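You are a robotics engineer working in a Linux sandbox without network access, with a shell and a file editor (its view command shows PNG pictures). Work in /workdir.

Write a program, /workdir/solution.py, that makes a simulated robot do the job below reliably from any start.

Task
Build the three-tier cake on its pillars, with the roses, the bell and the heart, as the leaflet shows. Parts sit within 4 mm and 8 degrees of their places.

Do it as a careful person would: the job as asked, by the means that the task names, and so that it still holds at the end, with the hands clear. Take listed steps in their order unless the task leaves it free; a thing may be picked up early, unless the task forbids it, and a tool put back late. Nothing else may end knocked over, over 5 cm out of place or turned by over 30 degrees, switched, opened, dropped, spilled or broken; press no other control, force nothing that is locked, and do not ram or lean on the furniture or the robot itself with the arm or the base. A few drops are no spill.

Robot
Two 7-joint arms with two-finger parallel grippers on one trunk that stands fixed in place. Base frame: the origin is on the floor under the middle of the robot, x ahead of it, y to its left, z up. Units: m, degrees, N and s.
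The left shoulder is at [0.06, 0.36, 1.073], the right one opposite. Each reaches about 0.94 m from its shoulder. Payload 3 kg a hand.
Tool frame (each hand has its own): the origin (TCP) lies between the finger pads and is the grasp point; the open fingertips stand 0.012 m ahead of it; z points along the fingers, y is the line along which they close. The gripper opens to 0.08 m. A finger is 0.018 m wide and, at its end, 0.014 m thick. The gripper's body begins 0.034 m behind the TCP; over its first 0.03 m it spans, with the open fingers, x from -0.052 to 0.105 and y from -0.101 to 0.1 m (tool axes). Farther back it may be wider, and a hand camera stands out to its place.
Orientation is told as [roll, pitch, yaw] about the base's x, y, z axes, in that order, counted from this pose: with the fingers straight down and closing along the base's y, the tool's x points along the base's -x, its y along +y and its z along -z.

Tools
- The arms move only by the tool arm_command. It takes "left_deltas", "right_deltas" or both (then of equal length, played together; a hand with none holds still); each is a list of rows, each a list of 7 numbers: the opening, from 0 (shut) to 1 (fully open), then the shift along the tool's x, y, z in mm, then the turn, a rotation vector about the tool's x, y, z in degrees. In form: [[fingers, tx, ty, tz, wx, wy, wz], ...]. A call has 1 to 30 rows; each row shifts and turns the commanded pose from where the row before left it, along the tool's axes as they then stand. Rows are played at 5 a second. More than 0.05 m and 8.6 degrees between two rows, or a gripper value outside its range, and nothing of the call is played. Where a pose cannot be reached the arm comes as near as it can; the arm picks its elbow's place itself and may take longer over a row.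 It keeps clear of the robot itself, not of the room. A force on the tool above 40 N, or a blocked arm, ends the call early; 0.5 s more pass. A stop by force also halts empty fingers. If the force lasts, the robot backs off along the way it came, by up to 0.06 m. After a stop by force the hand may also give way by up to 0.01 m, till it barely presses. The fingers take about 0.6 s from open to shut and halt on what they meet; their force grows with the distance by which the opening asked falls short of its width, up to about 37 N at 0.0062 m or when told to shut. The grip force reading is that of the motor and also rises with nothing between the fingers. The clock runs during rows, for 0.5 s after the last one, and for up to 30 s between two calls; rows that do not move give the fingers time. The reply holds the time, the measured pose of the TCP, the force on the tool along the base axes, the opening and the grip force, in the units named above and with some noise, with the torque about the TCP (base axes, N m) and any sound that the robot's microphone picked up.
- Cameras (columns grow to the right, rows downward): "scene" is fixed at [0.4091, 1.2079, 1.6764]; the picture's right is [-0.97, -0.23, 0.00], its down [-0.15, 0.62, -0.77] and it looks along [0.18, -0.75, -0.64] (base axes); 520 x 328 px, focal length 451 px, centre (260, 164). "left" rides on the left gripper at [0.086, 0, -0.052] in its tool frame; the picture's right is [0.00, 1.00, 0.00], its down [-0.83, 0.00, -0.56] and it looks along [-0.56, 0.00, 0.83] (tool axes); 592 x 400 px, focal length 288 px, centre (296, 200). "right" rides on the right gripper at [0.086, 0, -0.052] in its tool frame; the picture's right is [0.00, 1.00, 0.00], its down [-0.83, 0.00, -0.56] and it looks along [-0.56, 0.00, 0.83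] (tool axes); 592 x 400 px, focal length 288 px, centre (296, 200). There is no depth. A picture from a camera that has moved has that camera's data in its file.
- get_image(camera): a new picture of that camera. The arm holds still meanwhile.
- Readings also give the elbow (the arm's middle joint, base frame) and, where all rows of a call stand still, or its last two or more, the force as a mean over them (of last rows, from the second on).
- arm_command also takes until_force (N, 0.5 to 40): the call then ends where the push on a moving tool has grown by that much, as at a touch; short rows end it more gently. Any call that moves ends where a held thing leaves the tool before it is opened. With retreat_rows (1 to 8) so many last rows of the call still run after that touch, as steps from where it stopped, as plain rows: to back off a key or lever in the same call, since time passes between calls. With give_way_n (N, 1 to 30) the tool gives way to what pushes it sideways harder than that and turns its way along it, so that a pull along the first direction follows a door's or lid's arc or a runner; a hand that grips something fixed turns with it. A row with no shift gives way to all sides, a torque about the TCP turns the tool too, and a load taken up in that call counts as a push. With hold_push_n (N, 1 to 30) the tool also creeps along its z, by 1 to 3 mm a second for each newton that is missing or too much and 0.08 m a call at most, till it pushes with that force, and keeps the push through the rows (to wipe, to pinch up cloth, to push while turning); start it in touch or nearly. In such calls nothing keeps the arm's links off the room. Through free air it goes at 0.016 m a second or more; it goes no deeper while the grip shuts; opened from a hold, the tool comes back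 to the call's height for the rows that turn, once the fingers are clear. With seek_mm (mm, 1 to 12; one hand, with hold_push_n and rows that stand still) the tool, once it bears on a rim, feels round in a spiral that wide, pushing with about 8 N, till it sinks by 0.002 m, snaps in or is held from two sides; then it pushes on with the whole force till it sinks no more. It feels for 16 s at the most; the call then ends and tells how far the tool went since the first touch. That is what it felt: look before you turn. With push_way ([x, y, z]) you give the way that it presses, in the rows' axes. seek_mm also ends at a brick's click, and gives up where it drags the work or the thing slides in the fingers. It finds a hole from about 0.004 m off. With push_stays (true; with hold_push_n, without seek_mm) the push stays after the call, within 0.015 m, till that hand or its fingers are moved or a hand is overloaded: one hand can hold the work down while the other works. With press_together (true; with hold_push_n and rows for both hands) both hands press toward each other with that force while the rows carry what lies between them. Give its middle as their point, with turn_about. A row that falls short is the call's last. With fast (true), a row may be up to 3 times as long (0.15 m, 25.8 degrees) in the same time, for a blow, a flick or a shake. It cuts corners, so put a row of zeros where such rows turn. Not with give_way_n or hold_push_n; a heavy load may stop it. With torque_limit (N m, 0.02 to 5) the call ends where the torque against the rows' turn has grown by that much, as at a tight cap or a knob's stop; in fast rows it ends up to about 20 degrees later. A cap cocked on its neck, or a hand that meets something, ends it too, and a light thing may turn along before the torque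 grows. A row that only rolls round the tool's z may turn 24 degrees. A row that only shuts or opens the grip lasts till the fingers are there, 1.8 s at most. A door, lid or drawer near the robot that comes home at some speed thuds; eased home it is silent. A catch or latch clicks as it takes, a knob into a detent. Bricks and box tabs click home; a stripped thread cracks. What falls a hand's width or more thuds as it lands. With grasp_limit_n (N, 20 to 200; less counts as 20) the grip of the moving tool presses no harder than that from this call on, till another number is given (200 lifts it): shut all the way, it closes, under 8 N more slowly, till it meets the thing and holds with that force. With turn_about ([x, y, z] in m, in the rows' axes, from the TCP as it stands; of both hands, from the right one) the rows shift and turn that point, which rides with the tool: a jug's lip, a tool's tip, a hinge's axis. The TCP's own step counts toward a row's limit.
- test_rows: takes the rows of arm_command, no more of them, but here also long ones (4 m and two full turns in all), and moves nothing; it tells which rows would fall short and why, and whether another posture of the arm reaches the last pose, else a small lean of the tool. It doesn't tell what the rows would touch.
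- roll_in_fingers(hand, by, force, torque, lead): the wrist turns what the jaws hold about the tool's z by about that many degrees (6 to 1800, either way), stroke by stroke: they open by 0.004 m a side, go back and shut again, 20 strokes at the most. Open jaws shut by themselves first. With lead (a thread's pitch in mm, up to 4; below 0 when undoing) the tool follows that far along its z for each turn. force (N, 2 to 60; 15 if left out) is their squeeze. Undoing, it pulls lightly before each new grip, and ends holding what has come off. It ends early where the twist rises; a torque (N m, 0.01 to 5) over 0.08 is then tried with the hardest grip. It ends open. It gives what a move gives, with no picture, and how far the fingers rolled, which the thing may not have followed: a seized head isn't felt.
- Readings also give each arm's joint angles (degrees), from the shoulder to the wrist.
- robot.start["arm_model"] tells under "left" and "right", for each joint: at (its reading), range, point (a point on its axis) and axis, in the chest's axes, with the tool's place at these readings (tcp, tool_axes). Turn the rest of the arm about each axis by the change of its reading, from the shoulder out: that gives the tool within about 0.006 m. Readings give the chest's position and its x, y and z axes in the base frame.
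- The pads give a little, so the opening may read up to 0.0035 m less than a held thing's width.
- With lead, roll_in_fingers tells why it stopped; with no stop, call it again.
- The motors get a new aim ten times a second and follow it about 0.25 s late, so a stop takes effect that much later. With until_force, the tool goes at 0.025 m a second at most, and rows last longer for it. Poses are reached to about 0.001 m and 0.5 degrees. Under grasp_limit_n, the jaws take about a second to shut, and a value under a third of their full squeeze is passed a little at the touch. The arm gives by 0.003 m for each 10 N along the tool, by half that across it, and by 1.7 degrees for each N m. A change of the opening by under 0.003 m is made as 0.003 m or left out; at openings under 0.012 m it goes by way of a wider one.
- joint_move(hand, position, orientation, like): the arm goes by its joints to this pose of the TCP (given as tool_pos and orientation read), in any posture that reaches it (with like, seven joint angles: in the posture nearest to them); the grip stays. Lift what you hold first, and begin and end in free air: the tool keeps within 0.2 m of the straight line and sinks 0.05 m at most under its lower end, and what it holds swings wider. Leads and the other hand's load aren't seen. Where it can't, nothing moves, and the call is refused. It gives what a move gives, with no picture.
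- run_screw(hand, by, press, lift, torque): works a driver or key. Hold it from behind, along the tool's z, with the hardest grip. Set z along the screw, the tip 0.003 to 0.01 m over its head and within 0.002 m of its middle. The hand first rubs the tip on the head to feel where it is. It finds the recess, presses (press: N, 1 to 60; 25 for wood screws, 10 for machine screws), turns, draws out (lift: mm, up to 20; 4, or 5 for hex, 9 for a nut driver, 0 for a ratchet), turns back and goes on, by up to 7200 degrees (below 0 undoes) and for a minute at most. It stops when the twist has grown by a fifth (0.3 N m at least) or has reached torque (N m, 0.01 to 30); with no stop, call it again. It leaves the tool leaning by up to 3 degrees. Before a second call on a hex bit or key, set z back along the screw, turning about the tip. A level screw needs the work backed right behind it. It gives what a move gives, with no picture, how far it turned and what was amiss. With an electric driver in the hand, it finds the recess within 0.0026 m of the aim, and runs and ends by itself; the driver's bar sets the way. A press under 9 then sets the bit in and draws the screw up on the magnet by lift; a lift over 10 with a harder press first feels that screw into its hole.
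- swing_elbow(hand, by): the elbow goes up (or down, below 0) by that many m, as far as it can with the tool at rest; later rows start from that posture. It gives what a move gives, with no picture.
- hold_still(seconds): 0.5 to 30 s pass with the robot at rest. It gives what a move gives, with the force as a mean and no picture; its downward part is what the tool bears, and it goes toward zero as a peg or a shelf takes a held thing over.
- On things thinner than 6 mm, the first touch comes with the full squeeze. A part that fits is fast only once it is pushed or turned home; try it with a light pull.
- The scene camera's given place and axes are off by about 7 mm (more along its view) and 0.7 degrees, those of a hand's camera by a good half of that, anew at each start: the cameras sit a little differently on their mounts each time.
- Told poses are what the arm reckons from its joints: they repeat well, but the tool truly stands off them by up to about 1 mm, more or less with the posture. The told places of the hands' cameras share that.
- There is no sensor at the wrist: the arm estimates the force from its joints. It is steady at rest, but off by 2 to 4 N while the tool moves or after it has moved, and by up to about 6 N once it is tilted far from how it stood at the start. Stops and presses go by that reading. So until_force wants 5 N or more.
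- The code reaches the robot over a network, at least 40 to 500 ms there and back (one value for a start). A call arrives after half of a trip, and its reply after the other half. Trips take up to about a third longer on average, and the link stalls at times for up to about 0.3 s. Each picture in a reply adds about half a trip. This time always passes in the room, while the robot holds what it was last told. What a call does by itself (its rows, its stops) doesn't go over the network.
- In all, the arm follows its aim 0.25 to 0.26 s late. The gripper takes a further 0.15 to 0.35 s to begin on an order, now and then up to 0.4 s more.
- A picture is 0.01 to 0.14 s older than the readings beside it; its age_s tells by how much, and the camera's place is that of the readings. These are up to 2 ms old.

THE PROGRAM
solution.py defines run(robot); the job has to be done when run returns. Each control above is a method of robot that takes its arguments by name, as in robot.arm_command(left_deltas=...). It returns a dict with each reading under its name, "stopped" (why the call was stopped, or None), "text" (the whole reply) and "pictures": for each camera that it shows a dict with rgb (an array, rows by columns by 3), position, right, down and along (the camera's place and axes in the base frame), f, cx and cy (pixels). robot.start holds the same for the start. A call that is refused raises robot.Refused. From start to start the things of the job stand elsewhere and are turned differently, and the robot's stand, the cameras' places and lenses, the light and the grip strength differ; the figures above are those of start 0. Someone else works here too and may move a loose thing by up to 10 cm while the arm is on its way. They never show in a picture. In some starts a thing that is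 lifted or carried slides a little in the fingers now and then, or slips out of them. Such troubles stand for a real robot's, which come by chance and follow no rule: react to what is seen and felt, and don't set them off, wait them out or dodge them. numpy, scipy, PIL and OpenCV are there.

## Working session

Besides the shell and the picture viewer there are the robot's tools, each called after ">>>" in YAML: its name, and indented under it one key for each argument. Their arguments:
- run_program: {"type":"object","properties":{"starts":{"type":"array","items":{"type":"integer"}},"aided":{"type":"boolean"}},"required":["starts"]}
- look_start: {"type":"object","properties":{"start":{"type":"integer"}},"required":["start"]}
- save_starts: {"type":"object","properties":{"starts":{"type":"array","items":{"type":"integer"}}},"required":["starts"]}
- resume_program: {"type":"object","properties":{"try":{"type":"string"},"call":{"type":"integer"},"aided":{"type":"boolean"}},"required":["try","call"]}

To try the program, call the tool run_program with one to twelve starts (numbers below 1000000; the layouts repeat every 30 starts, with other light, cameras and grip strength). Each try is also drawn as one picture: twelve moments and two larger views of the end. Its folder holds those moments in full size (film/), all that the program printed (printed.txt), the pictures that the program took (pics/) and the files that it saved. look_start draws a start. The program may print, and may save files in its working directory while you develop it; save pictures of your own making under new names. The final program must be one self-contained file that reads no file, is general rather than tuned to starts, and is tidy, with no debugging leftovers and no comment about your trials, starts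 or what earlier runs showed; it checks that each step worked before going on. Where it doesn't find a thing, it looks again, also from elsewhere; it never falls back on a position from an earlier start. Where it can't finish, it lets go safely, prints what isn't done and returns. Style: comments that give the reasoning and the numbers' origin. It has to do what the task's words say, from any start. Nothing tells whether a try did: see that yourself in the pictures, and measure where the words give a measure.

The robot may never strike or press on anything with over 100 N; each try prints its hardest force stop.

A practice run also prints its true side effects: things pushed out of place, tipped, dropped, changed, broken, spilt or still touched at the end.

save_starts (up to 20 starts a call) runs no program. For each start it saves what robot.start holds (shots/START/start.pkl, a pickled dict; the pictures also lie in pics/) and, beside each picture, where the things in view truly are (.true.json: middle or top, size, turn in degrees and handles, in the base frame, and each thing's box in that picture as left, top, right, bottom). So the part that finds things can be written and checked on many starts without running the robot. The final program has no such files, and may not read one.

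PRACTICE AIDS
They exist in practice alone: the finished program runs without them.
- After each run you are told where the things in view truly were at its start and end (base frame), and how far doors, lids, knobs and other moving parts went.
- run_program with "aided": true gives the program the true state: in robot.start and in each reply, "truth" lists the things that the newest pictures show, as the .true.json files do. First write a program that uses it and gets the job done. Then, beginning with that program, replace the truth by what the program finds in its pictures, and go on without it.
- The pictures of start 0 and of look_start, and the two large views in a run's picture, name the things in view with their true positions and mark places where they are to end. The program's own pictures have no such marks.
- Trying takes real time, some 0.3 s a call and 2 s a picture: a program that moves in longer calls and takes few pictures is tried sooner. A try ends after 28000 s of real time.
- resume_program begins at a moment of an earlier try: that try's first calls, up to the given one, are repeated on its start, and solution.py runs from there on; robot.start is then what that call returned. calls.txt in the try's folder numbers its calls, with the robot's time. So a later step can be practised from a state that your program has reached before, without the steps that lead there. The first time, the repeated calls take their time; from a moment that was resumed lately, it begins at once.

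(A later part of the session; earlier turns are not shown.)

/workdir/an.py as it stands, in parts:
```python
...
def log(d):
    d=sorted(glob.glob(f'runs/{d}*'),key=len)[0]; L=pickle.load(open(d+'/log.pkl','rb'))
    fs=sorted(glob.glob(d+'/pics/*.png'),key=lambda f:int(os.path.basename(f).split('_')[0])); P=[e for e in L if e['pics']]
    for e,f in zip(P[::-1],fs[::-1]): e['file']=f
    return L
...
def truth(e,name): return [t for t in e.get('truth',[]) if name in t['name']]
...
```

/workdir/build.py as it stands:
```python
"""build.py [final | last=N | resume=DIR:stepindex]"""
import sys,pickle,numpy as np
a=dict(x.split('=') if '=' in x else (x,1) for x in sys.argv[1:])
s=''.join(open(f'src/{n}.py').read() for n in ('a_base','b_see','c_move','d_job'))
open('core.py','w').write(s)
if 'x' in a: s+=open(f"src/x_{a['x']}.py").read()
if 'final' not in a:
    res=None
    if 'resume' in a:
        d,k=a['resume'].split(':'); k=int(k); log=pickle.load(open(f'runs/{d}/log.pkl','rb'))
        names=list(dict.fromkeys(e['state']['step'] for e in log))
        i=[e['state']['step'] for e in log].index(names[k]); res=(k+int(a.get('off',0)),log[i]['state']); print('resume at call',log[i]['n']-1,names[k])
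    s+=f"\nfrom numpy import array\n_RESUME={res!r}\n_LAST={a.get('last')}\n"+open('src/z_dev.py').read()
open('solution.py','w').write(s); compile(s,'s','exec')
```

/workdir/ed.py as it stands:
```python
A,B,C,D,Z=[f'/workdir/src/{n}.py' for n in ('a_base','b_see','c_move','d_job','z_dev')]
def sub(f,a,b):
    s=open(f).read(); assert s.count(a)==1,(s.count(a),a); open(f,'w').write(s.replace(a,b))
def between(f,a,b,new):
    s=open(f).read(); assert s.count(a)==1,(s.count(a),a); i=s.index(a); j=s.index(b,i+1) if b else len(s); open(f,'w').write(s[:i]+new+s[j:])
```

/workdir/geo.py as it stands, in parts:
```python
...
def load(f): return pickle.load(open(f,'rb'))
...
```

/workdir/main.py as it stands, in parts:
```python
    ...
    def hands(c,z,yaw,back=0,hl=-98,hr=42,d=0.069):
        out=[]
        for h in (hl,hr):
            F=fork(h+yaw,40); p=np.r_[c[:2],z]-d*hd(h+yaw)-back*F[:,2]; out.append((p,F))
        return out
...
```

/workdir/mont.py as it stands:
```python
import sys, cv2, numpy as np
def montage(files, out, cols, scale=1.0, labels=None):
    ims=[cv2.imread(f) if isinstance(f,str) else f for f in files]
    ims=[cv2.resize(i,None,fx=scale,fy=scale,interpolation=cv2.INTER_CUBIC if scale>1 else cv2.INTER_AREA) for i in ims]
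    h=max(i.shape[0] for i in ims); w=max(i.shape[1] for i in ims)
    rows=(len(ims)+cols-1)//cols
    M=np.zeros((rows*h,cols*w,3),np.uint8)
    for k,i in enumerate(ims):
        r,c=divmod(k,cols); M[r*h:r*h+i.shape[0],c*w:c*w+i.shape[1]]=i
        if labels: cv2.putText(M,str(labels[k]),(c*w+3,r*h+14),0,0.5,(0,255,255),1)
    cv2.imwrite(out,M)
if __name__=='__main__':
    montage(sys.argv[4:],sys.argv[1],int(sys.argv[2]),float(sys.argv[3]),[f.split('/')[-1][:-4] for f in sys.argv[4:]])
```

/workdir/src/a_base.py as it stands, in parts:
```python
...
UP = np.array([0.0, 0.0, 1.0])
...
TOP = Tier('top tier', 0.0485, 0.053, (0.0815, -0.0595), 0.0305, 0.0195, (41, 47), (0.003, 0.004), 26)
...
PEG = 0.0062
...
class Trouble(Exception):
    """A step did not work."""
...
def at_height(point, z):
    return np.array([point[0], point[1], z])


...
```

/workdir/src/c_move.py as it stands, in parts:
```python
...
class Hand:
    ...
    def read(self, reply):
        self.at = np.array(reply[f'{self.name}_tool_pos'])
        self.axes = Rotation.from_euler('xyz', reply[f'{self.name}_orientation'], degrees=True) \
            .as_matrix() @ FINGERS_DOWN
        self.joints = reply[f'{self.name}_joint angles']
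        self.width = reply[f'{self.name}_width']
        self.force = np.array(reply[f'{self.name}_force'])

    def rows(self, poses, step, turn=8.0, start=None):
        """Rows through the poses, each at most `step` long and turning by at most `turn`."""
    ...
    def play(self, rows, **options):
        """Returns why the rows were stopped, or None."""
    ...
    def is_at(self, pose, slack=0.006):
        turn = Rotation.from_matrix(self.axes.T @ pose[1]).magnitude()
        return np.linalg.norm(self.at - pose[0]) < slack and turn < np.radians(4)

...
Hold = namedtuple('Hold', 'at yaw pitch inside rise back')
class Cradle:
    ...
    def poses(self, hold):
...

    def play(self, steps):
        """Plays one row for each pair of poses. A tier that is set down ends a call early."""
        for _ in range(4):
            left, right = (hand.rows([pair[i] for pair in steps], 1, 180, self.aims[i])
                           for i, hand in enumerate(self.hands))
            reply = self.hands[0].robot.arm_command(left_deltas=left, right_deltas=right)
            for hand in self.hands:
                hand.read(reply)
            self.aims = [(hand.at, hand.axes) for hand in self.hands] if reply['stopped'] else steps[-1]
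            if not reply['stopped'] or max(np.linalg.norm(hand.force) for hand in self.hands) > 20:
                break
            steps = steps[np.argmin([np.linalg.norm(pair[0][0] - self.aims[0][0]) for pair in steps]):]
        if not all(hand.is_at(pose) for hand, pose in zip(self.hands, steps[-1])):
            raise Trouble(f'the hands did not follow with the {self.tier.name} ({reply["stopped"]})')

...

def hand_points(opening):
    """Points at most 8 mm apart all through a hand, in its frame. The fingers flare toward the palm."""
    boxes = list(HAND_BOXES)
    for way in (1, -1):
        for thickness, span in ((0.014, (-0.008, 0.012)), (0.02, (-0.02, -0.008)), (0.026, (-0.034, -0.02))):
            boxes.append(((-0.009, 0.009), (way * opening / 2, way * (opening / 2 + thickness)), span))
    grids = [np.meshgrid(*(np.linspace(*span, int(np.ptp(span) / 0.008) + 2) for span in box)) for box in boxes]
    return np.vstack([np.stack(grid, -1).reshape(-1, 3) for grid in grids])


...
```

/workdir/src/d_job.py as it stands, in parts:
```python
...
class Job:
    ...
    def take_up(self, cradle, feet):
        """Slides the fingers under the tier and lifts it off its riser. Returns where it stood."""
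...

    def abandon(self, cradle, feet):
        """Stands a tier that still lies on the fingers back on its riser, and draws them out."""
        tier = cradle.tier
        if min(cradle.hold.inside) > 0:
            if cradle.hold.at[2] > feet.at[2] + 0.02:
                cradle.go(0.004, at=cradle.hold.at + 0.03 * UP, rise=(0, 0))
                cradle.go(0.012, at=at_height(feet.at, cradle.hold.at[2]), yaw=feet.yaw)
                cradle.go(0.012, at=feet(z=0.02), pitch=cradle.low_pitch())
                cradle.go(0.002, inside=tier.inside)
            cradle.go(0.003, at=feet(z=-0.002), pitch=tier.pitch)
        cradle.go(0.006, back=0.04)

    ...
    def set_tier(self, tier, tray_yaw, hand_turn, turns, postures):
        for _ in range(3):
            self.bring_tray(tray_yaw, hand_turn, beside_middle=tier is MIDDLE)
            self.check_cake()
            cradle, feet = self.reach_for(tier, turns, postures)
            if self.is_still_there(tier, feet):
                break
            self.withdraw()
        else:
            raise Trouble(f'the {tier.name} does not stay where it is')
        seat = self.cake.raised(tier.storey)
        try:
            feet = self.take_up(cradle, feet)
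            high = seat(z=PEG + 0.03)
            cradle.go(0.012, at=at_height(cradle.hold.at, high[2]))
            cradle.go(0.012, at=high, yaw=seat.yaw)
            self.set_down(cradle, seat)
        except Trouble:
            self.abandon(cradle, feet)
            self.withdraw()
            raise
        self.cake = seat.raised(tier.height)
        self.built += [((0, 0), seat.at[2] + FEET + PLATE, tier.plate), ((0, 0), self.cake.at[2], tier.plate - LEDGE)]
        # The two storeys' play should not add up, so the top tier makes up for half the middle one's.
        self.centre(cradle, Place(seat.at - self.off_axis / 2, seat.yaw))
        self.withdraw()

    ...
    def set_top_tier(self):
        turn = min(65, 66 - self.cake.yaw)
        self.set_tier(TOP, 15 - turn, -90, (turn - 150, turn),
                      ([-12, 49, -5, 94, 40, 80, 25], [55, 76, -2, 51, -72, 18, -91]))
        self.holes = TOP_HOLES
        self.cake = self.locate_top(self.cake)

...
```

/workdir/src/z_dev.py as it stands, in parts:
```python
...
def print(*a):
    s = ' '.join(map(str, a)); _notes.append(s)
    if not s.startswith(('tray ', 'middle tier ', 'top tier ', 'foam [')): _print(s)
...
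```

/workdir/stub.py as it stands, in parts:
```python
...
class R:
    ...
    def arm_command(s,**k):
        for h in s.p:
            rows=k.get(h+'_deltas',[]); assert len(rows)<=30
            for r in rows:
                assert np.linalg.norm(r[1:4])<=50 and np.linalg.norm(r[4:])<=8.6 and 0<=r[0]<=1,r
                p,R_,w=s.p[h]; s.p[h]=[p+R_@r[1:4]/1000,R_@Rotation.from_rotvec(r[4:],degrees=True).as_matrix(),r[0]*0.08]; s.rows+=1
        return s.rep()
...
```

View /workdir/runs/053_start16/film.png

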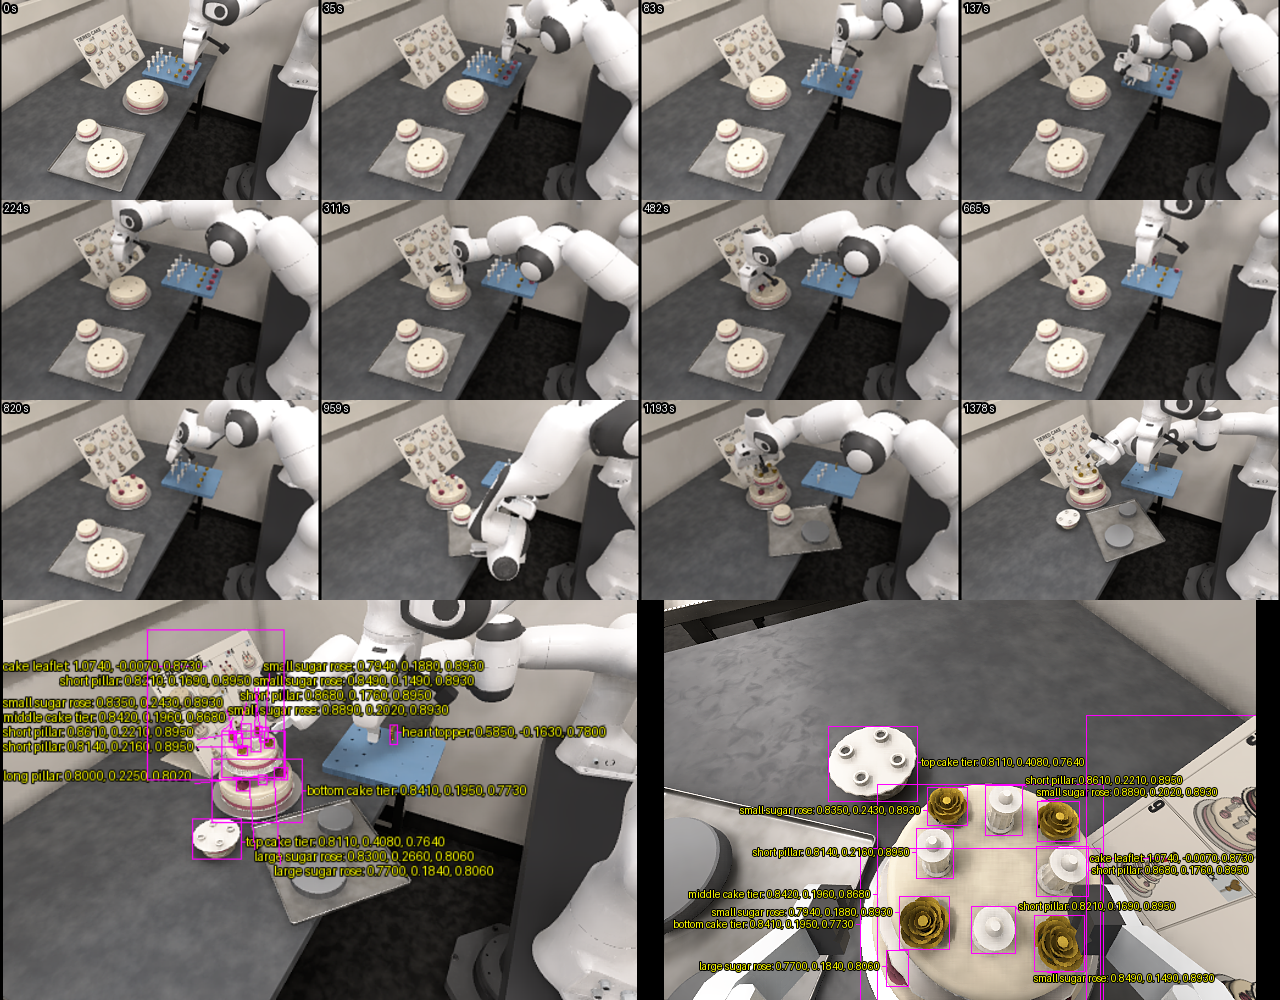

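```bash
cd /workdir && python3 - <<'E'
from an import *
import sys,core; sys.modules['solution']=core
for d in [f'050_start{s}' for s in range(84,96)]+['049_start16','053_start16']:
    L=log(d)
    for st in ('the middle tier','the top tier'):
        es=[e for e in L if e['state']['step']==st and e['call']=='arm_command' and e['stack'][:2]==['go','set_tier']]
        if es: print(d[4:],st[4:7],es[-1]['state']['cake'][0][:2].round(3),round(es[-1]['state']['cake'][1]),[np.round(e['right_joint angles']).astype(int).tolist() for e in es[-2:]])
E
sed -n 1,80p kin.py; python3 -c "
import pickle;s=pickle.load(open('/workdir/shots/0/start.pkl','rb'));print([j['range'] for j in s['arm_model']['right']['joints']] if 'joints' in s['arm_model']['right'] else s['arm_model']['right'])" | cut -c1-600
```

```text
start84 mid [0.742 0.218] -1 [[28, 60, 20, 76, -70, -4, -136], [31, 58, 4, 74, -70, -4, -118]]
start84 top [0.741 0.219] -1 [[41, 53, 4, 66, -123, 5, -58], [-2, 84, 67, 68, -68, 8, -188]]
start85 mid [0.765 0.182] 2 [[22, 58, 22, 83, -67, -8, -143], [19, 59, 16, 77, -64, -5, -138]]
start85 top [0.765 0.182] 2 [[32, 50, 12, 71, -141, 5, -48], [-8, 88, 74, 70, -63, 12, -201]]
start86 mid [0.73  0.197] -3 [[33, 56, 10, 79, -74, -9, -125], [43, 55, -15, 82, -62, -13, -112]]
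start86 top [0.731 0.197] -3 [[39, 50, 5, 70, -128, 6, -54], [-4, 77, 59, 75, -73, 1, -175]]
start87 mid [0.757 0.196] 1 [[23, 59, 23, 81, -70, -5, -140], [24, 58, 10, 76, -65, -5, -131]]
start87 top [0.756 0.196] 1 [[35, 51, 9, 68, -134, 4, -52], [-6, 87, 72, 70, -64, 10, -198]]
start88 mid [0.715 0.194] -9 [[47, 54, -8, 80, -71, -15, -113], [58, 55, -32, 87, -55, -15, -103]]
start88 top [0.717 0.195] -9 [[42, 48, 3, 74, -122, 10, -55], [14, 65, 32, 52, -146, -15, -71]]
start89 mid [0.723 0.192] 4 [[29, 56, 15, 84, -60, -10, -145], [31, 53, 1, 86, -55, -14, -135]]
start89 top [0.723 0.193] 3 [[38, 50, 7, 70, -135, 6, -50], [-9, 83, 69, 78, -72, 7, -186]]
start90 mid [0.716 0.184] 3 [[33, 54, 9, 86, -60, -13, -140], [38, 52, -9, 89, -51, -18, -132]]
start90 top [0.716 0.185] 3 [[38, 48, 7, 72, -136, 6, -48], [-11, 81, 67, 81, -72, 5, -184]]
start91 mid [0.738 0.194] -9 [[42, 55, -3, 80, -69, -13, -119], [50, 55, -22, 82, -58, -11, -106]]
start91 top [0.737 0.195] -9 [[40, 49, 4, 72, -125, 9, -56], [4, 69, 43, 71, -78, -6, -152]]
start92 mid [0.712 0.212] -5 [[37, 57, 8, 78, -73, -7, -122], [51, 55, -23, 80, -69, -13, -97]]
start92 top [0.712 0.212] -5 [[47, 51, -4, 68, -119, 5, -56], [25, 71, 14, 35, -132, -27, -72]]
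start93 mid [0.759 0.197] 2 [[22, 60, 24, 81, -70, -4, -142], [23, 59, 12, 75, -65, -5, -133]]
start93 top [0.761 0.198] 1 [[35, 52, 8, 67, -132, 3, -54], [-5, 88, 73, 69, -63, 12, -201]]
start94 mid [0.729 0.196] 6 [[22, 60, 26, 82, -69, -5, -144], [22, 56, 12, 81, -69, -9, -131]]
start94 top [0.729 0.196] 6 [[38, 51, 6, 67, -131, 4, -53], [-8, 83, 68, 76, -68, 7, -190]]
start95 mid [0.746 0.196] -6 [[32, 56, 11, 79, -72, -8, -127], [41, 55, -12, 79, -63, -8, -111]]
start95 top [0.748 0.195] -5 [[37, 50, 6, 70, -127, 6, -56], [-3, 78, 58, 72, -71, 2, -175]]
start16 mid [0.841 0.195] 9 [[8, 67, 41, 81, -60, 2, -170], [9, 82, 49, 51, -51, 15, -186]]
start16 top [0.841 0.195] 9 [[29, 55, 11, 61, -142, -1, -49], [6, 99, 91, 45, -70, 23, -209]]
import numpy as np,pickle
from scipy.spatial.transform import Rotation as Rot
from scipy.optimize import least_squares
from lib0 import ori,axes
M=pickle.load(open('shots/0/start.pkl','rb'))['arm_model']
CH=np.array([0,0,1.073])
def fk(n,q,pts=False):
    m=M[n]; R=np.eye(3); t=np.zeros(3); P=[]
    for a,p,qi,q0 in zip(m['axis'],m['point'],q,m['at']):
        a=np.array(a);p=np.array(p); P.append(R@p+t+CH)
        Q=Rot.from_rotvec(a/np.linalg.norm(a)*(qi-q0),degrees=True).as_matrix()
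        t=t+R@(p-Q@p); R=R@Q
    A=np.array(m['tool_axes']).T
    if pts: return P
    return R@m['tcp']+t+CH,R@A
def ik(n,p,R,q0,w=1e-4,center=0):
    lo,hi=np.array(M[n]['range']).T
    def f(q):
        a,B=fk(n,q); return np.r_[(a-p)*10,Rot.from_matrix(B.T@R).as_rotvec(),w*(q-q0)/57,center*((q-(lo+hi)/2)/((hi-lo)/2))**4]
    r=least_squares(f,np.clip(q0,lo+1,hi-1),bounds=(lo,hi)); return r.x,np.linalg.norm(r.fun[:6])
def sols(n,p,R,k=25):
    lo,hi=np.array(M[n]['range']).T; out=[]; rng=np.random.default_rng(0)
    for i in range(k):
        q,e=ik(n,np.array(p),R,lo+(hi-lo)*rng.uniform(0.15,0.85,7),0,0.01)
        if e<3e-3 and not any(np.abs(q-o).max()<12 for o in out): out.append(q)
    for q in sorted(out,key=lambda q:-min((q-lo).min(),(hi-q).min())):
        P=fk(n,q,True); print('   ',q.round().astype(int).tolist(),'margin',round(min((q-lo).min(),(hi-q).min())),'elbow',P[3].round(2),'wrist',P[4].round(2))
if __name__=='__main__':
    for s in (1,-1):
        for name,p,z,x in [('pinch',[0.52,0.55,0.776],[1,0,0],[0,s,0]),('mid',[0.65,0.2,0.87],[1,0,0],[0,s,0]),('top',[0.73,0.255,0.95],[0,-1,0],[s,0,0])]:
            print(name,s); sols('left',p,axes(z,x),14)
{'at': [5.57, -19.53, 6.89, 137.04, 2.56, 62.43, 10.9], 'range': [[-164.0, 164.0], [-99.0, 99.0], [-164.0, 164.0], [6.0, 174.0], [-164.0, 164.0], [-33.0, 179.0], [-209.0, 119.0]], 'point': [[0.06, -0.36, 0.0], [0.06, -0.36, 0.0], [-0.0451, -0.3703, 0.2978], [0.0307, -0.3529, 0.3252], [0.4017, -0.2779, 0.2202], [0.4017, -0.2779, 0.2202], [0.488, -0.2614, 0.1132]], 'axis': [[0.0, 0.0, 1.0], [-0.0971, 0.9953, 0.0], [-0.3327, -0.0325, 0.9425], [-0.2089, 0.9771, -0.0401], [0.8702, 0.1671, -0.4635], [-0.1888, 0.982, -0.0005], [-0.0006, -0.0007, -1.0]], 'slides': [False, False, False, False, False, F
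```

```bash
cd /workdir && python3 - <<'E'
from ed import *
between(C,"    def play(self, steps):","def hand_points(",'''    def play(self, holds):
        """Plays one row for each hold. A tier that is set down ends a call early."""
        for _ in range(4):
            steps = [self.poses(hold) for hold in holds]
            left, right = (hand.rows([pair[i] for pair in steps], 1, 180, self.aims[i])
                           for i, hand in enumerate(self.hands))
            reply = self.hands[0].robot.arm_command(left_deltas=left, right_deltas=right)
            for hand in self.hands:
                hand.read(reply)
            self.aims, self.hold = steps[-1], holds[-1]
            if not reply['stopped']:
                break
            self.aims = [(hand.at, hand.axes) for hand in self.hands]
            holds = holds[np.argmin([np.linalg.norm(pair[0][0] - self.aims[0][0]) for pair in steps]):]
            self.hold = holds[0]
            if max(np.linalg.norm(hand.force) for hand in self.hands) > 20:
                break
        if not all(hand.is_at(pose) for hand, pose in zip(self.hands, steps[-1])):
            self.aims = [(hand.at, hand.axes) for hand in self.hands]
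            raise Trouble(f'the hands did not follow with the {self.tier.name} ({reply["stopped"]})')

    def go(self, step, **changes):
        """Changes the hold. Each call gathers and loses speed softly; its longest row is `step`."""
        start, goal = self.hold, self.hold._replace(**changes)
        length = max(np.linalg.norm(there[0] - here[0] - 0.2 * share * (there[1] - here[1])[:, 2])
                     for there, here in zip(self.poses(goal), self.poses(start)) for share in (0, 1))
        count = int(np.pi / 2 * length / step) + 2    # the way of the fingers, or of the wrists
        calls = -(-count // 30)
        for call in range(calls):
            shares = (call + (1 - np.cos(np.linspace(0, np.pi, -(-count // calls) + 1)[1:])) / 2) / calls
            self.play([Hold(*(a + share * np.subtract(b, a) for a, b in zip(start, goal))) for share in shares])
        self.hold = goal


''')
E
python3 - <<'E'
from an import *
import sys,core; sys.modules['solution']=core
L=log('053_start16')
for e in L:
    if e['n'] in (108,109): print(e['text'][:900]); print([ (np.round(t['centre'],3),t['tilt']) for t in truth(e,'top cake')])
E
```

```text
clock: 1365.7
left_tool_pos: [0.729, 0.2363, 0.9583]
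left_orientation: [0.1, 64.3, 70.8]
left_force: [3.7, 2.0, -0.1]
left_wrist_torque: [-0.42, 0.04, -0.29]
left_width: 0.0796
left_grasp_force: 0.0
left_joint angles: [-12.7, 48.0, 12.2, 74.4, 48.2, 90.9, 54.3]
left_elbow: [0.345, 0.4069, 1.2249]
right_tool_pos: [0.6987, 0.1911, 0.9569]
right_orientation: [0.8, 64.0, -138.1]
right_force: [-3.9, -3.9, -0.1]
right_wrist_torque: [-0.29, 0.05, 0.06]
right_width: 0.0799
right_grasp_force: 0.1
right_joint angles: [29.0, 54.7, 11.3, 61.2, -142.3, -1.3, -48.7]
right_elbow: [0.3189, -0.1979, 1.189]
left joints allow a turn about the tool's z of: [300.0, -60.0]
right joints allow a turn about the tool's z of: [240.0, -190.0]
chest position: [-0.0001, -0.0002, 1.0728]
chest axes: [[1.0, 0.0, 0.0], [0.0, 1.0, 0.0], [0.0, 0.0, 1.0]]
[]
clock: 1371.4
left_tool_pos: [0.8249, 0.2247, 0.957]
left_orientation: [0.6, 64.2, 93.3]
left_force: [0.1, 1.9, -0.9]
left_wrist_torque: [-0.45, -0.03, -0.15]
left_width: 0.0799
left_grasp_force: 0.0
left_joint angles: [-10.0, 53.9, 12.5, 66.1, 57.9, 73.3, 65.8]
left_elbow: [0.3609, 0.3951, 1.1941]
right_tool_pos: [0.8077, 0.1721, 0.9565]
right_orientation: [0.5, 64.0, -117.6]
right_force: [0.3, -3.9, -1.2]
right_wrist_torque: [-0.11, -0.29, 0.0]
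right_width: 0.0796
right_grasp_force: 0.1
right_joint angles: [6.0, 98.7, 90.7, 44.6, -70.5, 22.8, -209.4]
right_elbow: [0.3619, -0.2452, 1.0259]
right hand out of reach, approached as far as the arm can: row 21 (row 21: joint 2, 7 at its end (1 is at the shoulder); short by 0.005 m and 1.0 degrees)
left joints allow a turn about the tool's z of: [310.0, -50.0]
right joints allow a turn about the tool's z of: [360.0, 0.0]
chest position: [-0.00
[]
```

```bash
cd /workdir && python3 build.py resume=053_start16:1 off=7; wc -l runs/053_start16/calls.txt; sed -n 692,696p runs/053_start16/calls.txt
```

```text
resume at call 73 the top tier
732 runs/053_start16/calls.txt
692 1286.5 s arm_command
693 1287.8 s arm_command
694 1288.0 s get_image
695 1291.3 s arm_command
696 1291.5 s get_image
```

>>> resume_program:
  try: "053_start16"
  call: 694

```text
start 16: the program ran to its end; ended at 1375 s after 39 calls; force stops 0; side effects: none; picture: runs/054_start16/film.png
truly, at the start (base frame, m): bottom cake tier middle [0.742, 0.186, 0.773], turned -83.0 degrees; middle cake tier middle [0.685, 0.586, 0.794], turned -80.0 degrees; top cake tier middle [0.836, 0.512, 0.792], turned -80.0 degrees; large sugar rose middle [0.609, -0.046, 0.766], turned -88.0 degrees; small sugar rose middle [0.666, -0.044, 0.764], turned -88.0 degrees; short pillar middle [0.782, -0.041, 0.78], turned -88.0 degrees; long pillar middle [0.842, -0.039, 0.789], turned -88.0 degrees; large sugar rose middle [0.611, -0.108, 0.766], turned -88.0 degrees; small sugar rose middle [0.668, -0.106, 0.764], turned -88.0 degrees; short pillar middle [0.784, -0.103, 0.78], turned -88.0 degrees; long pillar middle [0.844, -0.101, 0.789], turned -88.0 degrees; large sugar rose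 middle [0.613, -0.17, 0.766], turned -88.0 degrees; small sugar rose middle [0.67, -0.168, 0.764], turned -88.0 degrees; short pillar middle [0.786, -0.164, 0.78], turned -88.0 degrees; long pillar middle [0.846, -0.163, 0.789], turned -88.0 degrees; large sugar rose middle [0.615, -0.232, 0.766], turned -88.0 degrees
truly, at the end (base frame, m): bottom cake tier middle [0.841, 0.195, 0.773], turned -81.0 degrees; middle cake tier middle [0.842, 0.196, 0.868], turned -82.0 degrees; top cake tier middle [0.982, 0.274, 0.785], turned -33.0 degrees; small sugar rose middle [0.889, 0.202, 0.893], turned -82.0 degrees; short pillar middle [0.869, 0.176, 0.895], turned -81.0 degrees; large sugar rose middle [0.83, 0.266, 0.806], turned -80.0 degrees; small sugar rose middle [0.835, 0.243, 0.893], turned -82.0 degrees; short pillar middle [0.816, 0.216, 0.895], turned -82.0 degrees; large sugar rose middle [0.851, 0.124, 0.806], turned 158.0 degrees; small sugar rose middle [0.849, 0.149, 0.893], turned -82.0 degrees; short pillar middle [0.822, 0.169, 0.895], turned -81.0 degrees; long pillar middle [0.8, 0.225, 0.802], turned -82.0 degrees; large sugar rose middle [0.77, 0.184, 0.806], turned -82.0 degrees; small sugar rose middle [0.795, 0.189, 0.893], turned -83.0 degrees; short pillar middle [0.862, 0.222, 0.895], turned -83.0 degrees; heart topper middle [0.585, -0.163, 0.78], turned -88.0 degrees
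Stopped: the hands did not follow with the top tier (None). Not done: the top tier, the heart, putting the tray back, putting the foam back, taking the hand away
calls 39
```

```bash
cd /workdir && python3 - <<'E'
from an import *
import sys,core; sys.modules['solution']=core
L=log('054_start16')
for e in L[-8:]:
    if e['call']!='get_image':
        print(e['n'],e['stack'][:3],np.round(e['left_tool_pos'],3),np.round(e['right_tool_pos'],3),np.round(e['right_joint angles']).astype(int),np.round(e['left_force']),np.round(e['right_force']),(e.get('stopped') or '')[:80],[l for l in e['text'].split('\n') if 'reach' in l])
E
```

```text
34 ['go', 'set_tier', 'set_top_tier'] [0.617 0.242 0.958] [0.571 0.214 0.957] [  47   35    5   96 -108   34  -54] [4. 1. 2.] [-4. -2. -3.]  []
35 ['go', 'set_tier', 'set_top_tier'] [0.729 0.236 0.958] [0.699 0.19  0.957] [  29   55   11   61 -142   -2  -49] [6. 3. 0.] [-3. -4. -2.]  []
36 ['go', 'set_tier', 'set_top_tier'] [0.825 0.225 0.957] [0.808 0.172 0.957] [   6   99   91   44  -71   24 -210] [ 2.  1. -0.] [-1. -2. -1.]  ['right hand out of reach, approached as far as the arm can: row 21 (row 21: joint 2, 7 at its end (1 is at the shoulder); short by 0.008 m and 1.0 degrees)']
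37 ['go', 'abandon', 'set_tier'] [0.839 0.222 0.957] [0.807 0.173 0.958] [   6   99   91   45  -71   23 -209] [ 1.  0. -2.] [-2. -1.  0.]  ['right hand out of reach, approached as far as the arm can: row 1 (row 1: joint 2, 7 at its end (1 is at the shoulder); short by 0.022 m and 4.0 degrees)']
38 ['park', 'give_up'] [0.48  0.299 1.102] [0.808 0.172 0.957] [   6   99   91   45  -71   23 -209] [ 1. -0. -2.] [-1. -1.  1.]  []
39 ['swing', 'park', 'give_up'] [0.48 0.3  1.1 ] [0.808 0.172 0.958] [   6   99   91   45  -71   23 -209] [ 1. -1. -0.] [-2. -2.  0.]  []
```

View /workdir/runs/054_start16/film.png

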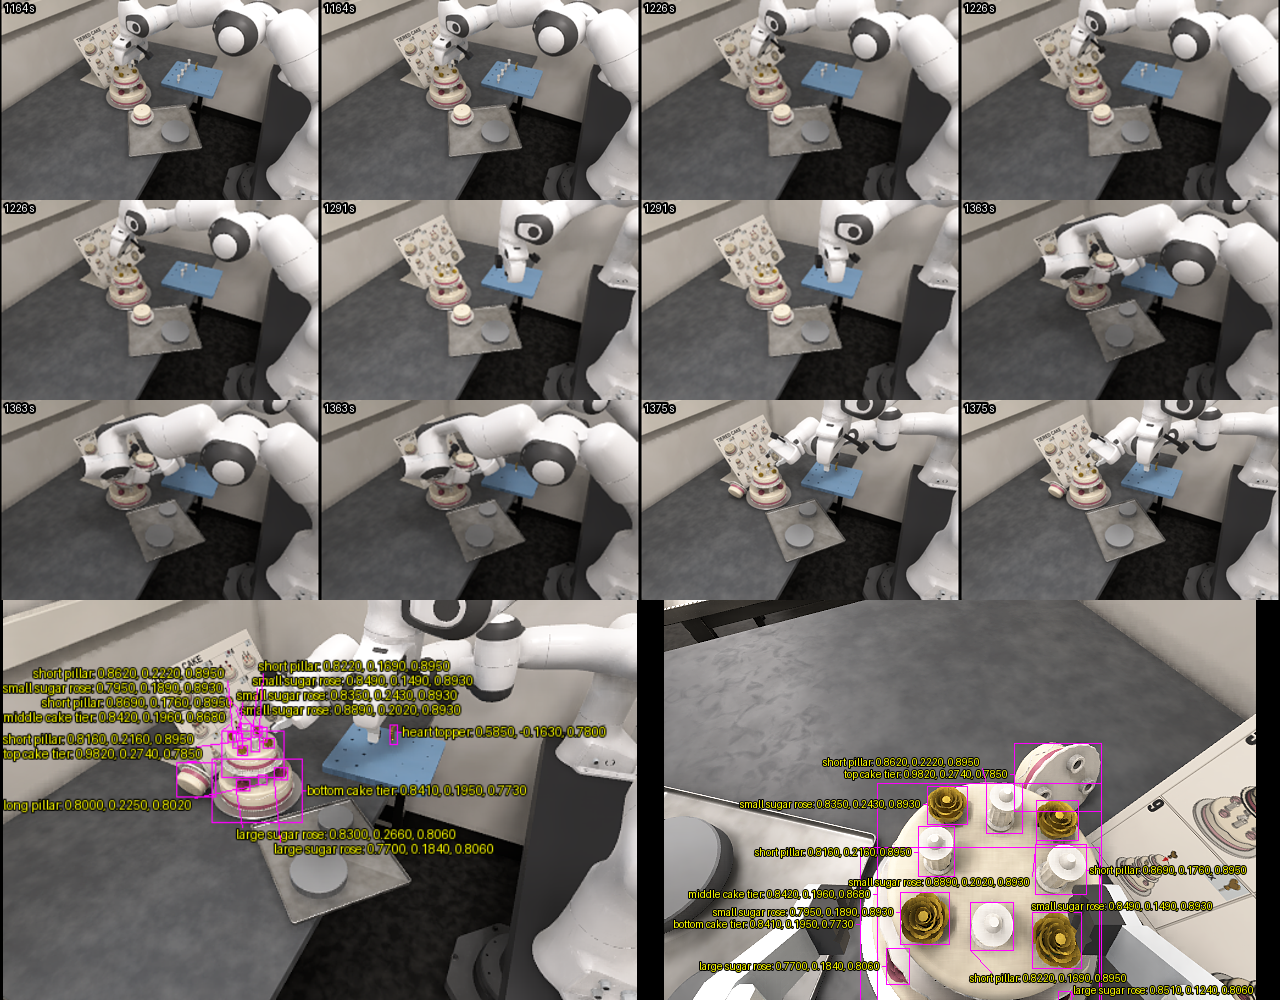

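```bash
cd /workdir && python3 - <<'E'
from ed import *
between(C,"    def play(self, holds):","    def go(self, step",'''    def play(self, holds):
        """Plays one row for each hold. A tier that is set down ends a call early; then the rest follows."""
        for _ in range(4):
            steps = [self.poses(hold) for hold in holds]
            left, right = (hand.rows([pair[i] for pair in steps], 1, 180, self.aims[i])
                           for i, hand in enumerate(self.hands))
            reply = self.hands[0].robot.arm_command(left_deltas=left, right_deltas=right)
            for hand in self.hands:
                hand.read(reply)
            arrived = all(hand.is_at(pose) for hand, pose in zip(self.hands, steps[-1]))
            if arrived and not reply['stopped']:
                self.aims, self.hold = steps[-1], holds[-1]
                return
            holds = holds[np.argmin([np.linalg.norm(pair[0][0] - self.hands[0].at) for pair in steps]):]
            self.aims, self.hold = [(hand.at, hand.axes) for hand in self.hands], holds[0]
            if not reply['stopped'] or max(np.linalg.norm(hand.force) for hand in self.hands) > 20:
                break
        if not arrived:
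            raise Trouble(f'the hands did not follow with the {self.tier.name} ({reply["stopped"]})')

''')
sub(D,'''    def abandon(self, cradle, feet):
        """Stands a tier that still lies on the fingers back on its riser, and draws them out."""
''','''    def abandon(self, cradle, feet, height):
        """Carries a tier that still lies on the fingers back to its riser, and draws them out."""
''')
sub(D,"cradle.go(0.004, at=cradle.hold.at + 0.03 * UP, rise=(0, 0))\n                cradle.go(0.012, at=at_height(feet.at, cradle.hold.at[2]), yaw=feet.yaw)",
      "if cradle.hold.at[2] < height - 0.005:\n                    cradle.go(0.004, at=at_height(cradle.hold.at, height), rise=(0, 0))\n                cradle.go(0.012, at=at_height(feet.at, height), yaw=feet.yaw)")
sub(D,"""        try:
            feet = self.take_up(cradle, feet)
            high = seat(z=PEG + 0.03)
""","""        high = seat(z=PEG + 0.03)
        try:
            feet = self.take_up(cradle, feet)
""")
sub(D,"self.abandon(cradle, feet)","self.abandon(cradle, feet, high[2])")
E
python3 build.py resume=053_start16:1 off=7
```

```text
resume at call 73 the top tier
```

>>> resume_program:
  try: "053_start16"
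  call: 694

```text
start 16: the program ran to its end; ended at 1377 s after 39 calls; force stops 0; side effects: none; picture: runs/055_start16/film.png
truly, at the start (base frame, m): bottom cake tier middle [0.742, 0.186, 0.773], turned -83.0 degrees; middle cake tier middle [0.685, 0.586, 0.794], turned -80.0 degrees; top cake tier middle [0.836, 0.512, 0.792], turned -80.0 degrees; large sugar rose middle [0.609, -0.046, 0.766], turned -88.0 degrees; small sugar rose middle [0.666, -0.044, 0.764], turned -88.0 degrees; short pillar middle [0.782, -0.041, 0.78], turned -88.0 degrees; long pillar middle [0.842, -0.039, 0.789], turned -88.0 degrees; large sugar rose middle [0.611, -0.108, 0.766], turned -88.0 degrees; small sugar rose middle [0.668, -0.106, 0.764], turned -88.0 degrees; short pillar middle [0.784, -0.103, 0.78], turned -88.0 degrees; long pillar middle [0.844, -0.101, 0.789], turned -88.0 degrees; large sugar rose middle [0.613, -0.17, 0.766], turned -88.0 degrees; small sugar rose middle [0.67, -0.168, 0.764], turned -88.0 degrees; short pillar middle [0.786, -0.164, 0.78], turned -88.0 degrees; long pillar middle [0.846, -0.163, 0.789], turned -88.0 degrees; large sugar rose middle [0.615, -0.232, 0.766], turned -88.0 degrees
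truly, at the end (base frame, m): bottom cake tier middle [0.841, 0.195, 0.773], turned -81.0 degrees; middle cake tier middle [0.841, 0.196, 0.868], turned -82.0 degrees; top cake tier middle [0.987, 0.258, 0.785], turned 63.0 degrees; small sugar rose middle [0.889, 0.202, 0.893], turned -82.0 degrees; short pillar middle [0.868, 0.176, 0.895], turned -81.0 degrees; large sugar rose middle [0.83, 0.266, 0.806], turned -80.0 degrees; small sugar rose middle [0.835, 0.242, 0.893], turned -82.0 degrees; short pillar middle [0.814, 0.216, 0.895], turned -82.0 degrees; large sugar rose middle [0.851, 0.124, 0.806], turned 158.0 degrees; small sugar rose middle [0.848, 0.149, 0.893], turned -83.0 degrees; short pillar middle [0.821, 0.169, 0.895], turned -81.0 degrees; long pillar middle [0.8, 0.225, 0.802], turned -82.0 degrees; large sugar rose middle [0.77, 0.184, 0.806], turned -82.0 degrees; small sugar rose middle [0.794, 0.189, 0.893], turned -83.0 degrees; short pillar middle [0.862, 0.223, 0.895], turned -76.0 degrees; heart topper middle [0.585, -0.163, 0.78], turned -88.0 degrees
Stopped: the hands did not follow with the top tier (None). Not done: the top tier, the heart, putting the tray back, putting the foam back, taking the hand away
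calls 39
```

```bash
cd /workdir && cat > t65.py <<'E'
from an import *
import sys,core; sys.modules['solution']=core
L=log(sys.argv[1])
for e in L[-int(sys.argv[2]):]:
    if e['call']!='get_image':
        print(e['n'],e['stack'][:3],np.round(e['left_tool_pos'],3),np.round(e['right_tool_pos'],3),np.round(e['right_joint angles']).astype(int),len(e['kw'].get('left_deltas',[])),(e.get('stopped') or '')[:80],[l[50:] for l in e['text'].split('\n') if 'reach' in l])
E
python3 t65.py 055_start16 6
```

```text
34 ['go', 'set_tier', 'set_top_tier'] [0.617 0.243 0.958] [0.57  0.215 0.957] [  47   35    5   96 -108   34  -55] 18  []
35 ['go', 'set_tier', 'set_top_tier'] [0.729 0.236 0.958] [0.699 0.19  0.957] [  29   55   12   61 -142   -2  -50] 27  []
36 ['go', 'set_tier', 'set_top_tier'] [0.826 0.225 0.957] [0.808 0.172 0.957] [   6   99   90   44  -70   23 -209] 27  ['arm can: row 21 (row 21: joint 2, 7 at its end (1 is at the shoulder); short by 0.007 m and 1.0 degrees)']
37 ['go', 'abandon', 'set_tier'] [0.825 0.225 0.958] [0.808 0.172 0.958] [   6   98   90   45  -70   23 -209] 25  ['arm can: row 1 (row 1: joint 2, 7 at its end (1 is at the shoulder); short by 0.006 m and 1.0 degrees)']
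38 ['park', 'give_up'] [0.479 0.299 1.101] [0.807 0.173 0.958] [   6   98   90   45  -70   23 -209] 18  []
39 ['swing', 'park', 'give_up'] [0.48 0.3  1.1 ] [0.807 0.173 0.958] [   6   98   90   45  -70   23 -209] 0  []
```

```bash
cd /workdir && python3 - <<'E'
from ed import *
sub(C,"""            holds = holds[np.argmin([np.linalg.norm(pair[0][0] - self.hands[0].at) for pair in steps]):]
            self.aims, self.hold = [(hand.at, hand.axes) for hand in self.hands], holds[0]
""","""            row = np.argmin([np.linalg.norm(pair[0][0] - self.hands[0].at) for pair in steps])
            holds = holds[row if reply['stopped'] else max(row - 2, 0):]    # or else a row was out of reach
            self.aims, self.hold = [(hand.at, hand.axes) for hand in self.hands], holds[0]
""")
E
python3 build.py resume=053_start16:1 off=7
```

```text
resume at call 73 the top tier
```

>>> resume_program:
  try: "053_start16"
  call: 694

```text
start 16: the program ran to its end; ended at 1413 s after 51 calls; force stops 0; side effects: none; picture: runs/056_start16/film.png
truly, at the start (base frame, m): bottom cake tier middle [0.742, 0.186, 0.773], turned -83.0 degrees; middle cake tier middle [0.685, 0.586, 0.794], turned -80.0 degrees; top cake tier middle [0.836, 0.512, 0.792], turned -80.0 degrees; large sugar rose middle [0.609, -0.046, 0.766], turned -88.0 degrees; small sugar rose middle [0.666, -0.044, 0.764], turned -88.0 degrees; short pillar middle [0.782, -0.041, 0.78], turned -88.0 degrees; long pillar middle [0.842, -0.039, 0.789], turned -88.0 degrees; large sugar rose middle [0.611, -0.108, 0.766], turned -88.0 degrees; small sugar rose middle [0.668, -0.106, 0.764], turned -88.0 degrees; short pillar middle [0.784, -0.103, 0.78], turned -88.0 degrees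; long pillar middle [0.844, -0.101, 0.789], turned -88.0 degrees; large sugar rose middle [0.613, -0.17, 0.766], turned -88.0 degrees; small sugar rose middle [0.67, -0.168, 0.764], turned -88.0 degrees; short pillar middle [0.786, -0.164, 0.78], turned -88.0 degrees; long pillar middle [0.846, -0.163, 0.789], turned -88.0 degrees; large sugar rose middle [0.615, -0.232, 0.766], turned -88.0 degrees
truly, at the end (base frame, m): bottom cake tier middle [0.841, 0.195, 0.773], turned -81.0 degrees; middle cake tier middle [0.842, 0.195, 0.868], turned -82.0 degrees; top cake tier middle [0.606, 0.23, 0.792], turned -133.0 degrees; small sugar rose middle [0.889, 0.202, 0.893], turned -81.0 degrees; short pillar middle [0.868, 0.176, 0.895], turned -81.0 degrees; large sugar rose middle [0.83, 0.266, 0.806], turned -80.0 degrees; small sugar rose middle [0.834, 0.243, 0.893], turned -81.0 degrees; short pillar middle [0.815, 0.215, 0.895], turned -82.0 degrees; long pillar middle [0.881, 0.165, 0.802], turned -81.0 degrees; large sugar rose middle [0.851, 0.124, 0.806], turned 158.0 degrees; small sugar rose middle [0.849, 0.149, 0.893], turned -82.0 degrees; short pillar middle [0.821, 0.169, 0.895], turned -81.0 degrees; long pillar middle [0.799, 0.225, 0.802], turned -82.0 degrees; large sugar rose middle [0.77, 0.184, 0.806], turned -82.0 degrees; small sugar rose middle [0.794, 0.188, 0.893], turned -82.0 degrees; short pillar middle [0.861, 0.222, 0.895], turned -82.0 degrees
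Stopped: the hands did not follow with the top tier (None). Not done: the top tier, the heart, putting the tray back, putting the foam back, taking the hand away
calls 51
```

```bash
cd /workdir && python3 t65.py 056_start16 20
```

```text
34 ['go', 'set_tier', 'set_top_tier'] [0.617 0.244 0.958] [0.57  0.216 0.956] [  48   35    4   96 -108   34  -54] 18  []
35 ['go', 'set_tier', 'set_top_tier'] [0.729 0.236 0.958] [0.699 0.191 0.957] [  29   55   11   61 -142   -2  -49] 27  []
36 ['go', 'set_tier', 'set_top_tier'] [0.825 0.224 0.957] [0.808 0.172 0.957] [   6   99   92   45  -71   23 -209] 27  ['arm can: row 21 (row 21: joint 2, 7 at its end (1 is at the shoulder); short by 0.008 m and 1.0 degrees)']
37 ['go', 'abandon', 'set_tier'] [0.719 0.237 0.958] [0.684 0.196 0.957] [   2   64   53   77 -135   20  -87] 24  []
38 ['go', 'abandon', 'set_tier'] [0.618 0.243 0.958] [0.57  0.218 0.957] [   8   51   56   99 -126   58  -68] 24  []
39 ['go', 'abandon', 'set_tier'] [0.618 0.243 0.784] [0.569 0.218 0.785] [  14   69   50   88 -127   53  -70] 24  []
40 ['go', 'abandon', 'set_tier'] [0.62  0.245 0.784] [0.568 0.217 0.785] [  14   69   50   88 -128   53  -69] 3  []
41 ['go', 'abandon', 'set_tier'] [0.621 0.247 0.763] [0.566 0.216 0.763] [  13   72   50   85 -119   51  -77] 13  []
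42 ['go', 'abandon', 'set_tier'] [0.642 0.267 0.788] [0.539 0.21  0.792] [  11   67   53   93 -117   53  -75] 12  []
43 ['move', 'shift', 'withdraw'] [0.642 0.267 0.788] [0.454 0.185 0.887] [   3   51   63  113 -109   59  -70] 0  []
44 ['withdraw', 'set_tier', 'set_top_tier'] [0.642 0.267 0.788] [0.455 0.186 0.947] [  -1   46   68  114 -102   59  -76] 0  []
45 ['swing', 'withdraw', 'set_tier'] [0.642 0.267 0.788] [ 0.4  -0.1   1.05] [ 12 -21  25 142  10  58  29] 0  []
46 ['move', 'withdraw', 'set_tier'] [0.642 0.267 0.788] [ 0.35  -0.45   1.099] [ -6 -48 -10 155  -7  72 -10] 0  []
47 ['move', 'withdraw', 'set_tier'] [0.591 0.266 0.945] [ 0.35  -0.45   1.099] [ -6 -48 -10 155  -8  72 -10] 11  []
48 ['park', 'withdraw', 'set_tier'] [0.48  0.301 1.1  ] [ 0.35 -0.45  1.1 ] [ -6 -48 -10 155  -8  72 -10] 12  []
49 ['swing', 'park', 'withdraw'] [0.48 0.3  1.1 ] [ 0.35  -0.45   1.099] [ -6 -48 -10 155  -8  72 -10] 0  []
50 ['park', 'give_up'] [0.48 0.3  1.1 ] [ 0.35  -0.45   1.099] [ -6 -48 -10 155  -8  72 -10] 1  []
51 ['swing', 'park', 'give_up'] [0.48 0.3  1.1 ] [ 0.35  -0.45   1.099] [ -6 -48 -10 155  -8  72 -10] 0  []
```

```bash
cd /workdir && python3 - <<'E'
from ed import *
sub(D,"""        turn = min(65, 66 - self.cake.yaw)
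""","""        # The right arm's joints let its hand point up to 66 degrees to the left, less when it is stretched.
        # Between 45 and 65 degrees to the cake, the left fingers, 150 degrees further round, miss the roses.
        turn = np.clip(66 - 130 * max(0, self.cake.at[0] - 0.765) - self.cake.yaw, 45, 65)
""")
E
python3 build.py resume=053_start16:1 off=7
```

```text
resume at call 73 the top tier
```

>>> resume_program:
  try: "053_start16"
  call: 694

```text
start 16: the program ran to its end; ended at 1379 s after 41 calls; force stops 1, the hardest at 40 N; side effects: none; picture: runs/057_start16/film.png
truly, at the start (base frame, m): bottom cake tier middle [0.742, 0.186, 0.773], turned -83.0 degrees; middle cake tier middle [0.685, 0.586, 0.794], turned -80.0 degrees; top cake tier middle [0.836, 0.512, 0.792], turned -80.0 degrees; large sugar rose middle [0.609, -0.046, 0.766], turned -88.0 degrees; small sugar rose middle [0.666, -0.044, 0.764], turned -88.0 degrees; short pillar middle [0.782, -0.041, 0.78], turned -88.0 degrees; long pillar middle [0.842, -0.039, 0.789], turned -88.0 degrees; large sugar rose middle [0.611, -0.108, 0.766], turned -88.0 degrees; small sugar rose middle [0.668, -0.106, 0.764], turned -88.0 degrees; short pillar middle [0.784, -0.103, 0.78], turned -88.0 degrees; long pillar middle [0.844, -0.101, 0.789], turned -88.0 degrees; large sugar rose middle [0.613, -0.17, 0.766], turned -88.0 degrees; small sugar rose middle [0.67, -0.168, 0.764], turned -88.0 degrees; short pillar middle [0.786, -0.164, 0.78], turned -88.0 degrees; long pillar middle [0.846, -0.163, 0.789], turned -88.0 degrees; large sugar rose middle [0.615, -0.232, 0.766], turned -88.0 degrees
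truly, at the end (base frame, m): bottom cake tier middle [0.848, 0.189, 0.773], turned -79.0 degrees; middle cake tier middle [0.847, 0.189, 0.868], turned -79.0 degrees; top cake tier middle [0.758, 0.502, 0.764], turned 77.0 degrees; small sugar rose middle [0.893, 0.197, 0.893], turned -58.0 degrees; short pillar middle [0.875, 0.17, 0.895], turned -65.0 degrees; large sugar rose middle [0.834, 0.259, 0.806], turned -74.0 degrees; small sugar rose middle [0.838, 0.235, 0.893], turned -77.0 degrees; short pillar middle [0.819, 0.207, 0.895], turned -84.0 degrees; small sugar rose middle [0.855, 0.143, 0.893], turned -70.0 degrees; short pillar middle [0.828, 0.161, 0.895], turned -63.0 degrees; long pillar middle [0.806, 0.218, 0.802], turned -95.0 degrees; large sugar rose middle [0.778, 0.175, 0.806], turned -61.0 degrees; small sugar rose middle [0.801, 0.181, 0.893], turned -85.0 degrees; short pillar middle [0.865, 0.217, 0.895], turned -90.0 degrees; heart topper middle [0.585, -0.163, 0.78], turned -88.0 degrees; cake leaflet middle [1.074, -0.007, 0.873], turned -93.0 degrees
  22 ['take_up', 'set_tier']  stopped in row 5 (left hand): the force on the tool passed its limit a [ 3.  2. -1.]
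Stopped: the hands did not follow with the top tier (None). Not done: the top tier, the heart, putting the tray back, putting the foam back, taking the hand away
calls 41
```

```bash
cd /workdir && python3 t65.py 057_start16 200 | grep -v "travel\|move_tray" | cut -c1-200 | sed -n 12,75p
```

```text
32 ['go', 'take_up', 'set_tier'] [0.634 0.229 0.836] [0.587 0.202 0.835] [  49   49    1   90 -120   35  -40] 8  []
35 ['go', 'set_tier', 'set_top_tier'] [0.635 0.229 0.958] [0.588 0.202 0.957] [  48   35    2   95 -109   31  -54] 18  []
36 ['go', 'set_tier', 'set_top_tier'] [0.741 0.226 0.956] [0.706 0.186 0.959] [  33   53    5   64 -132    1  -51] 23  []
37 ['go', 'set_tier', 'set_top_tier'] [0.846 0.222 0.955] [0.825 0.172 0.959] [  15   99   94   31  -73   22 -208] 23  []
38 ['go', 'set_down', 'set_tier'] [0.846 0.222 0.938] [0.824 0.171 0.946] [  14  100   93   31  -72   21 -209] 12  ['arm can: row 7 (row 7: joint 2, 7 at its end (1 is at the shoulder); short by 0.004
39 ['go', 'abandon', 'set_tier'] [0.845 0.223 0.944] [0.824 0.171 0.946] [  14  100   93   31  -72   21 -209] 7  ['arm can: row 1 (row 1: joint 2, 7 at its end (1 is at the shoulder); short by 0.005 m
40 ['park', 'give_up'] [0.479 0.299 1.099] [0.823 0.171 0.946] [  14  100   93   31  -72   21 -209] 17  []
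41 ['swing', 'park', 'give_up'] [0.48 0.3  1.1 ] [0.824 0.171 0.946] [  14  100   93   31  -72   21 -209] 0  []
```

```bash
cd /workdir && python3 - <<'E'
from ed import *
between(D,"        # The right arm's joints let its hand point up to 66","        self.set_tier(TOP,","""        turn = min(65, 66 - self.cake.yaw)    # the right wrist's stop lets it point 66 degrees to the left
""")
E
cat > src/x_lean.py <<'E'

_lean_for = lean_for
def lean_for(bed, hole, turn, most=18):
    return 30 if most == 30 else _lean_for(bed, hole, turn, most)
E
python3 build.py x=lean resume=050_start84:9 last=1
```

```text
resume at call 485 the heart
```

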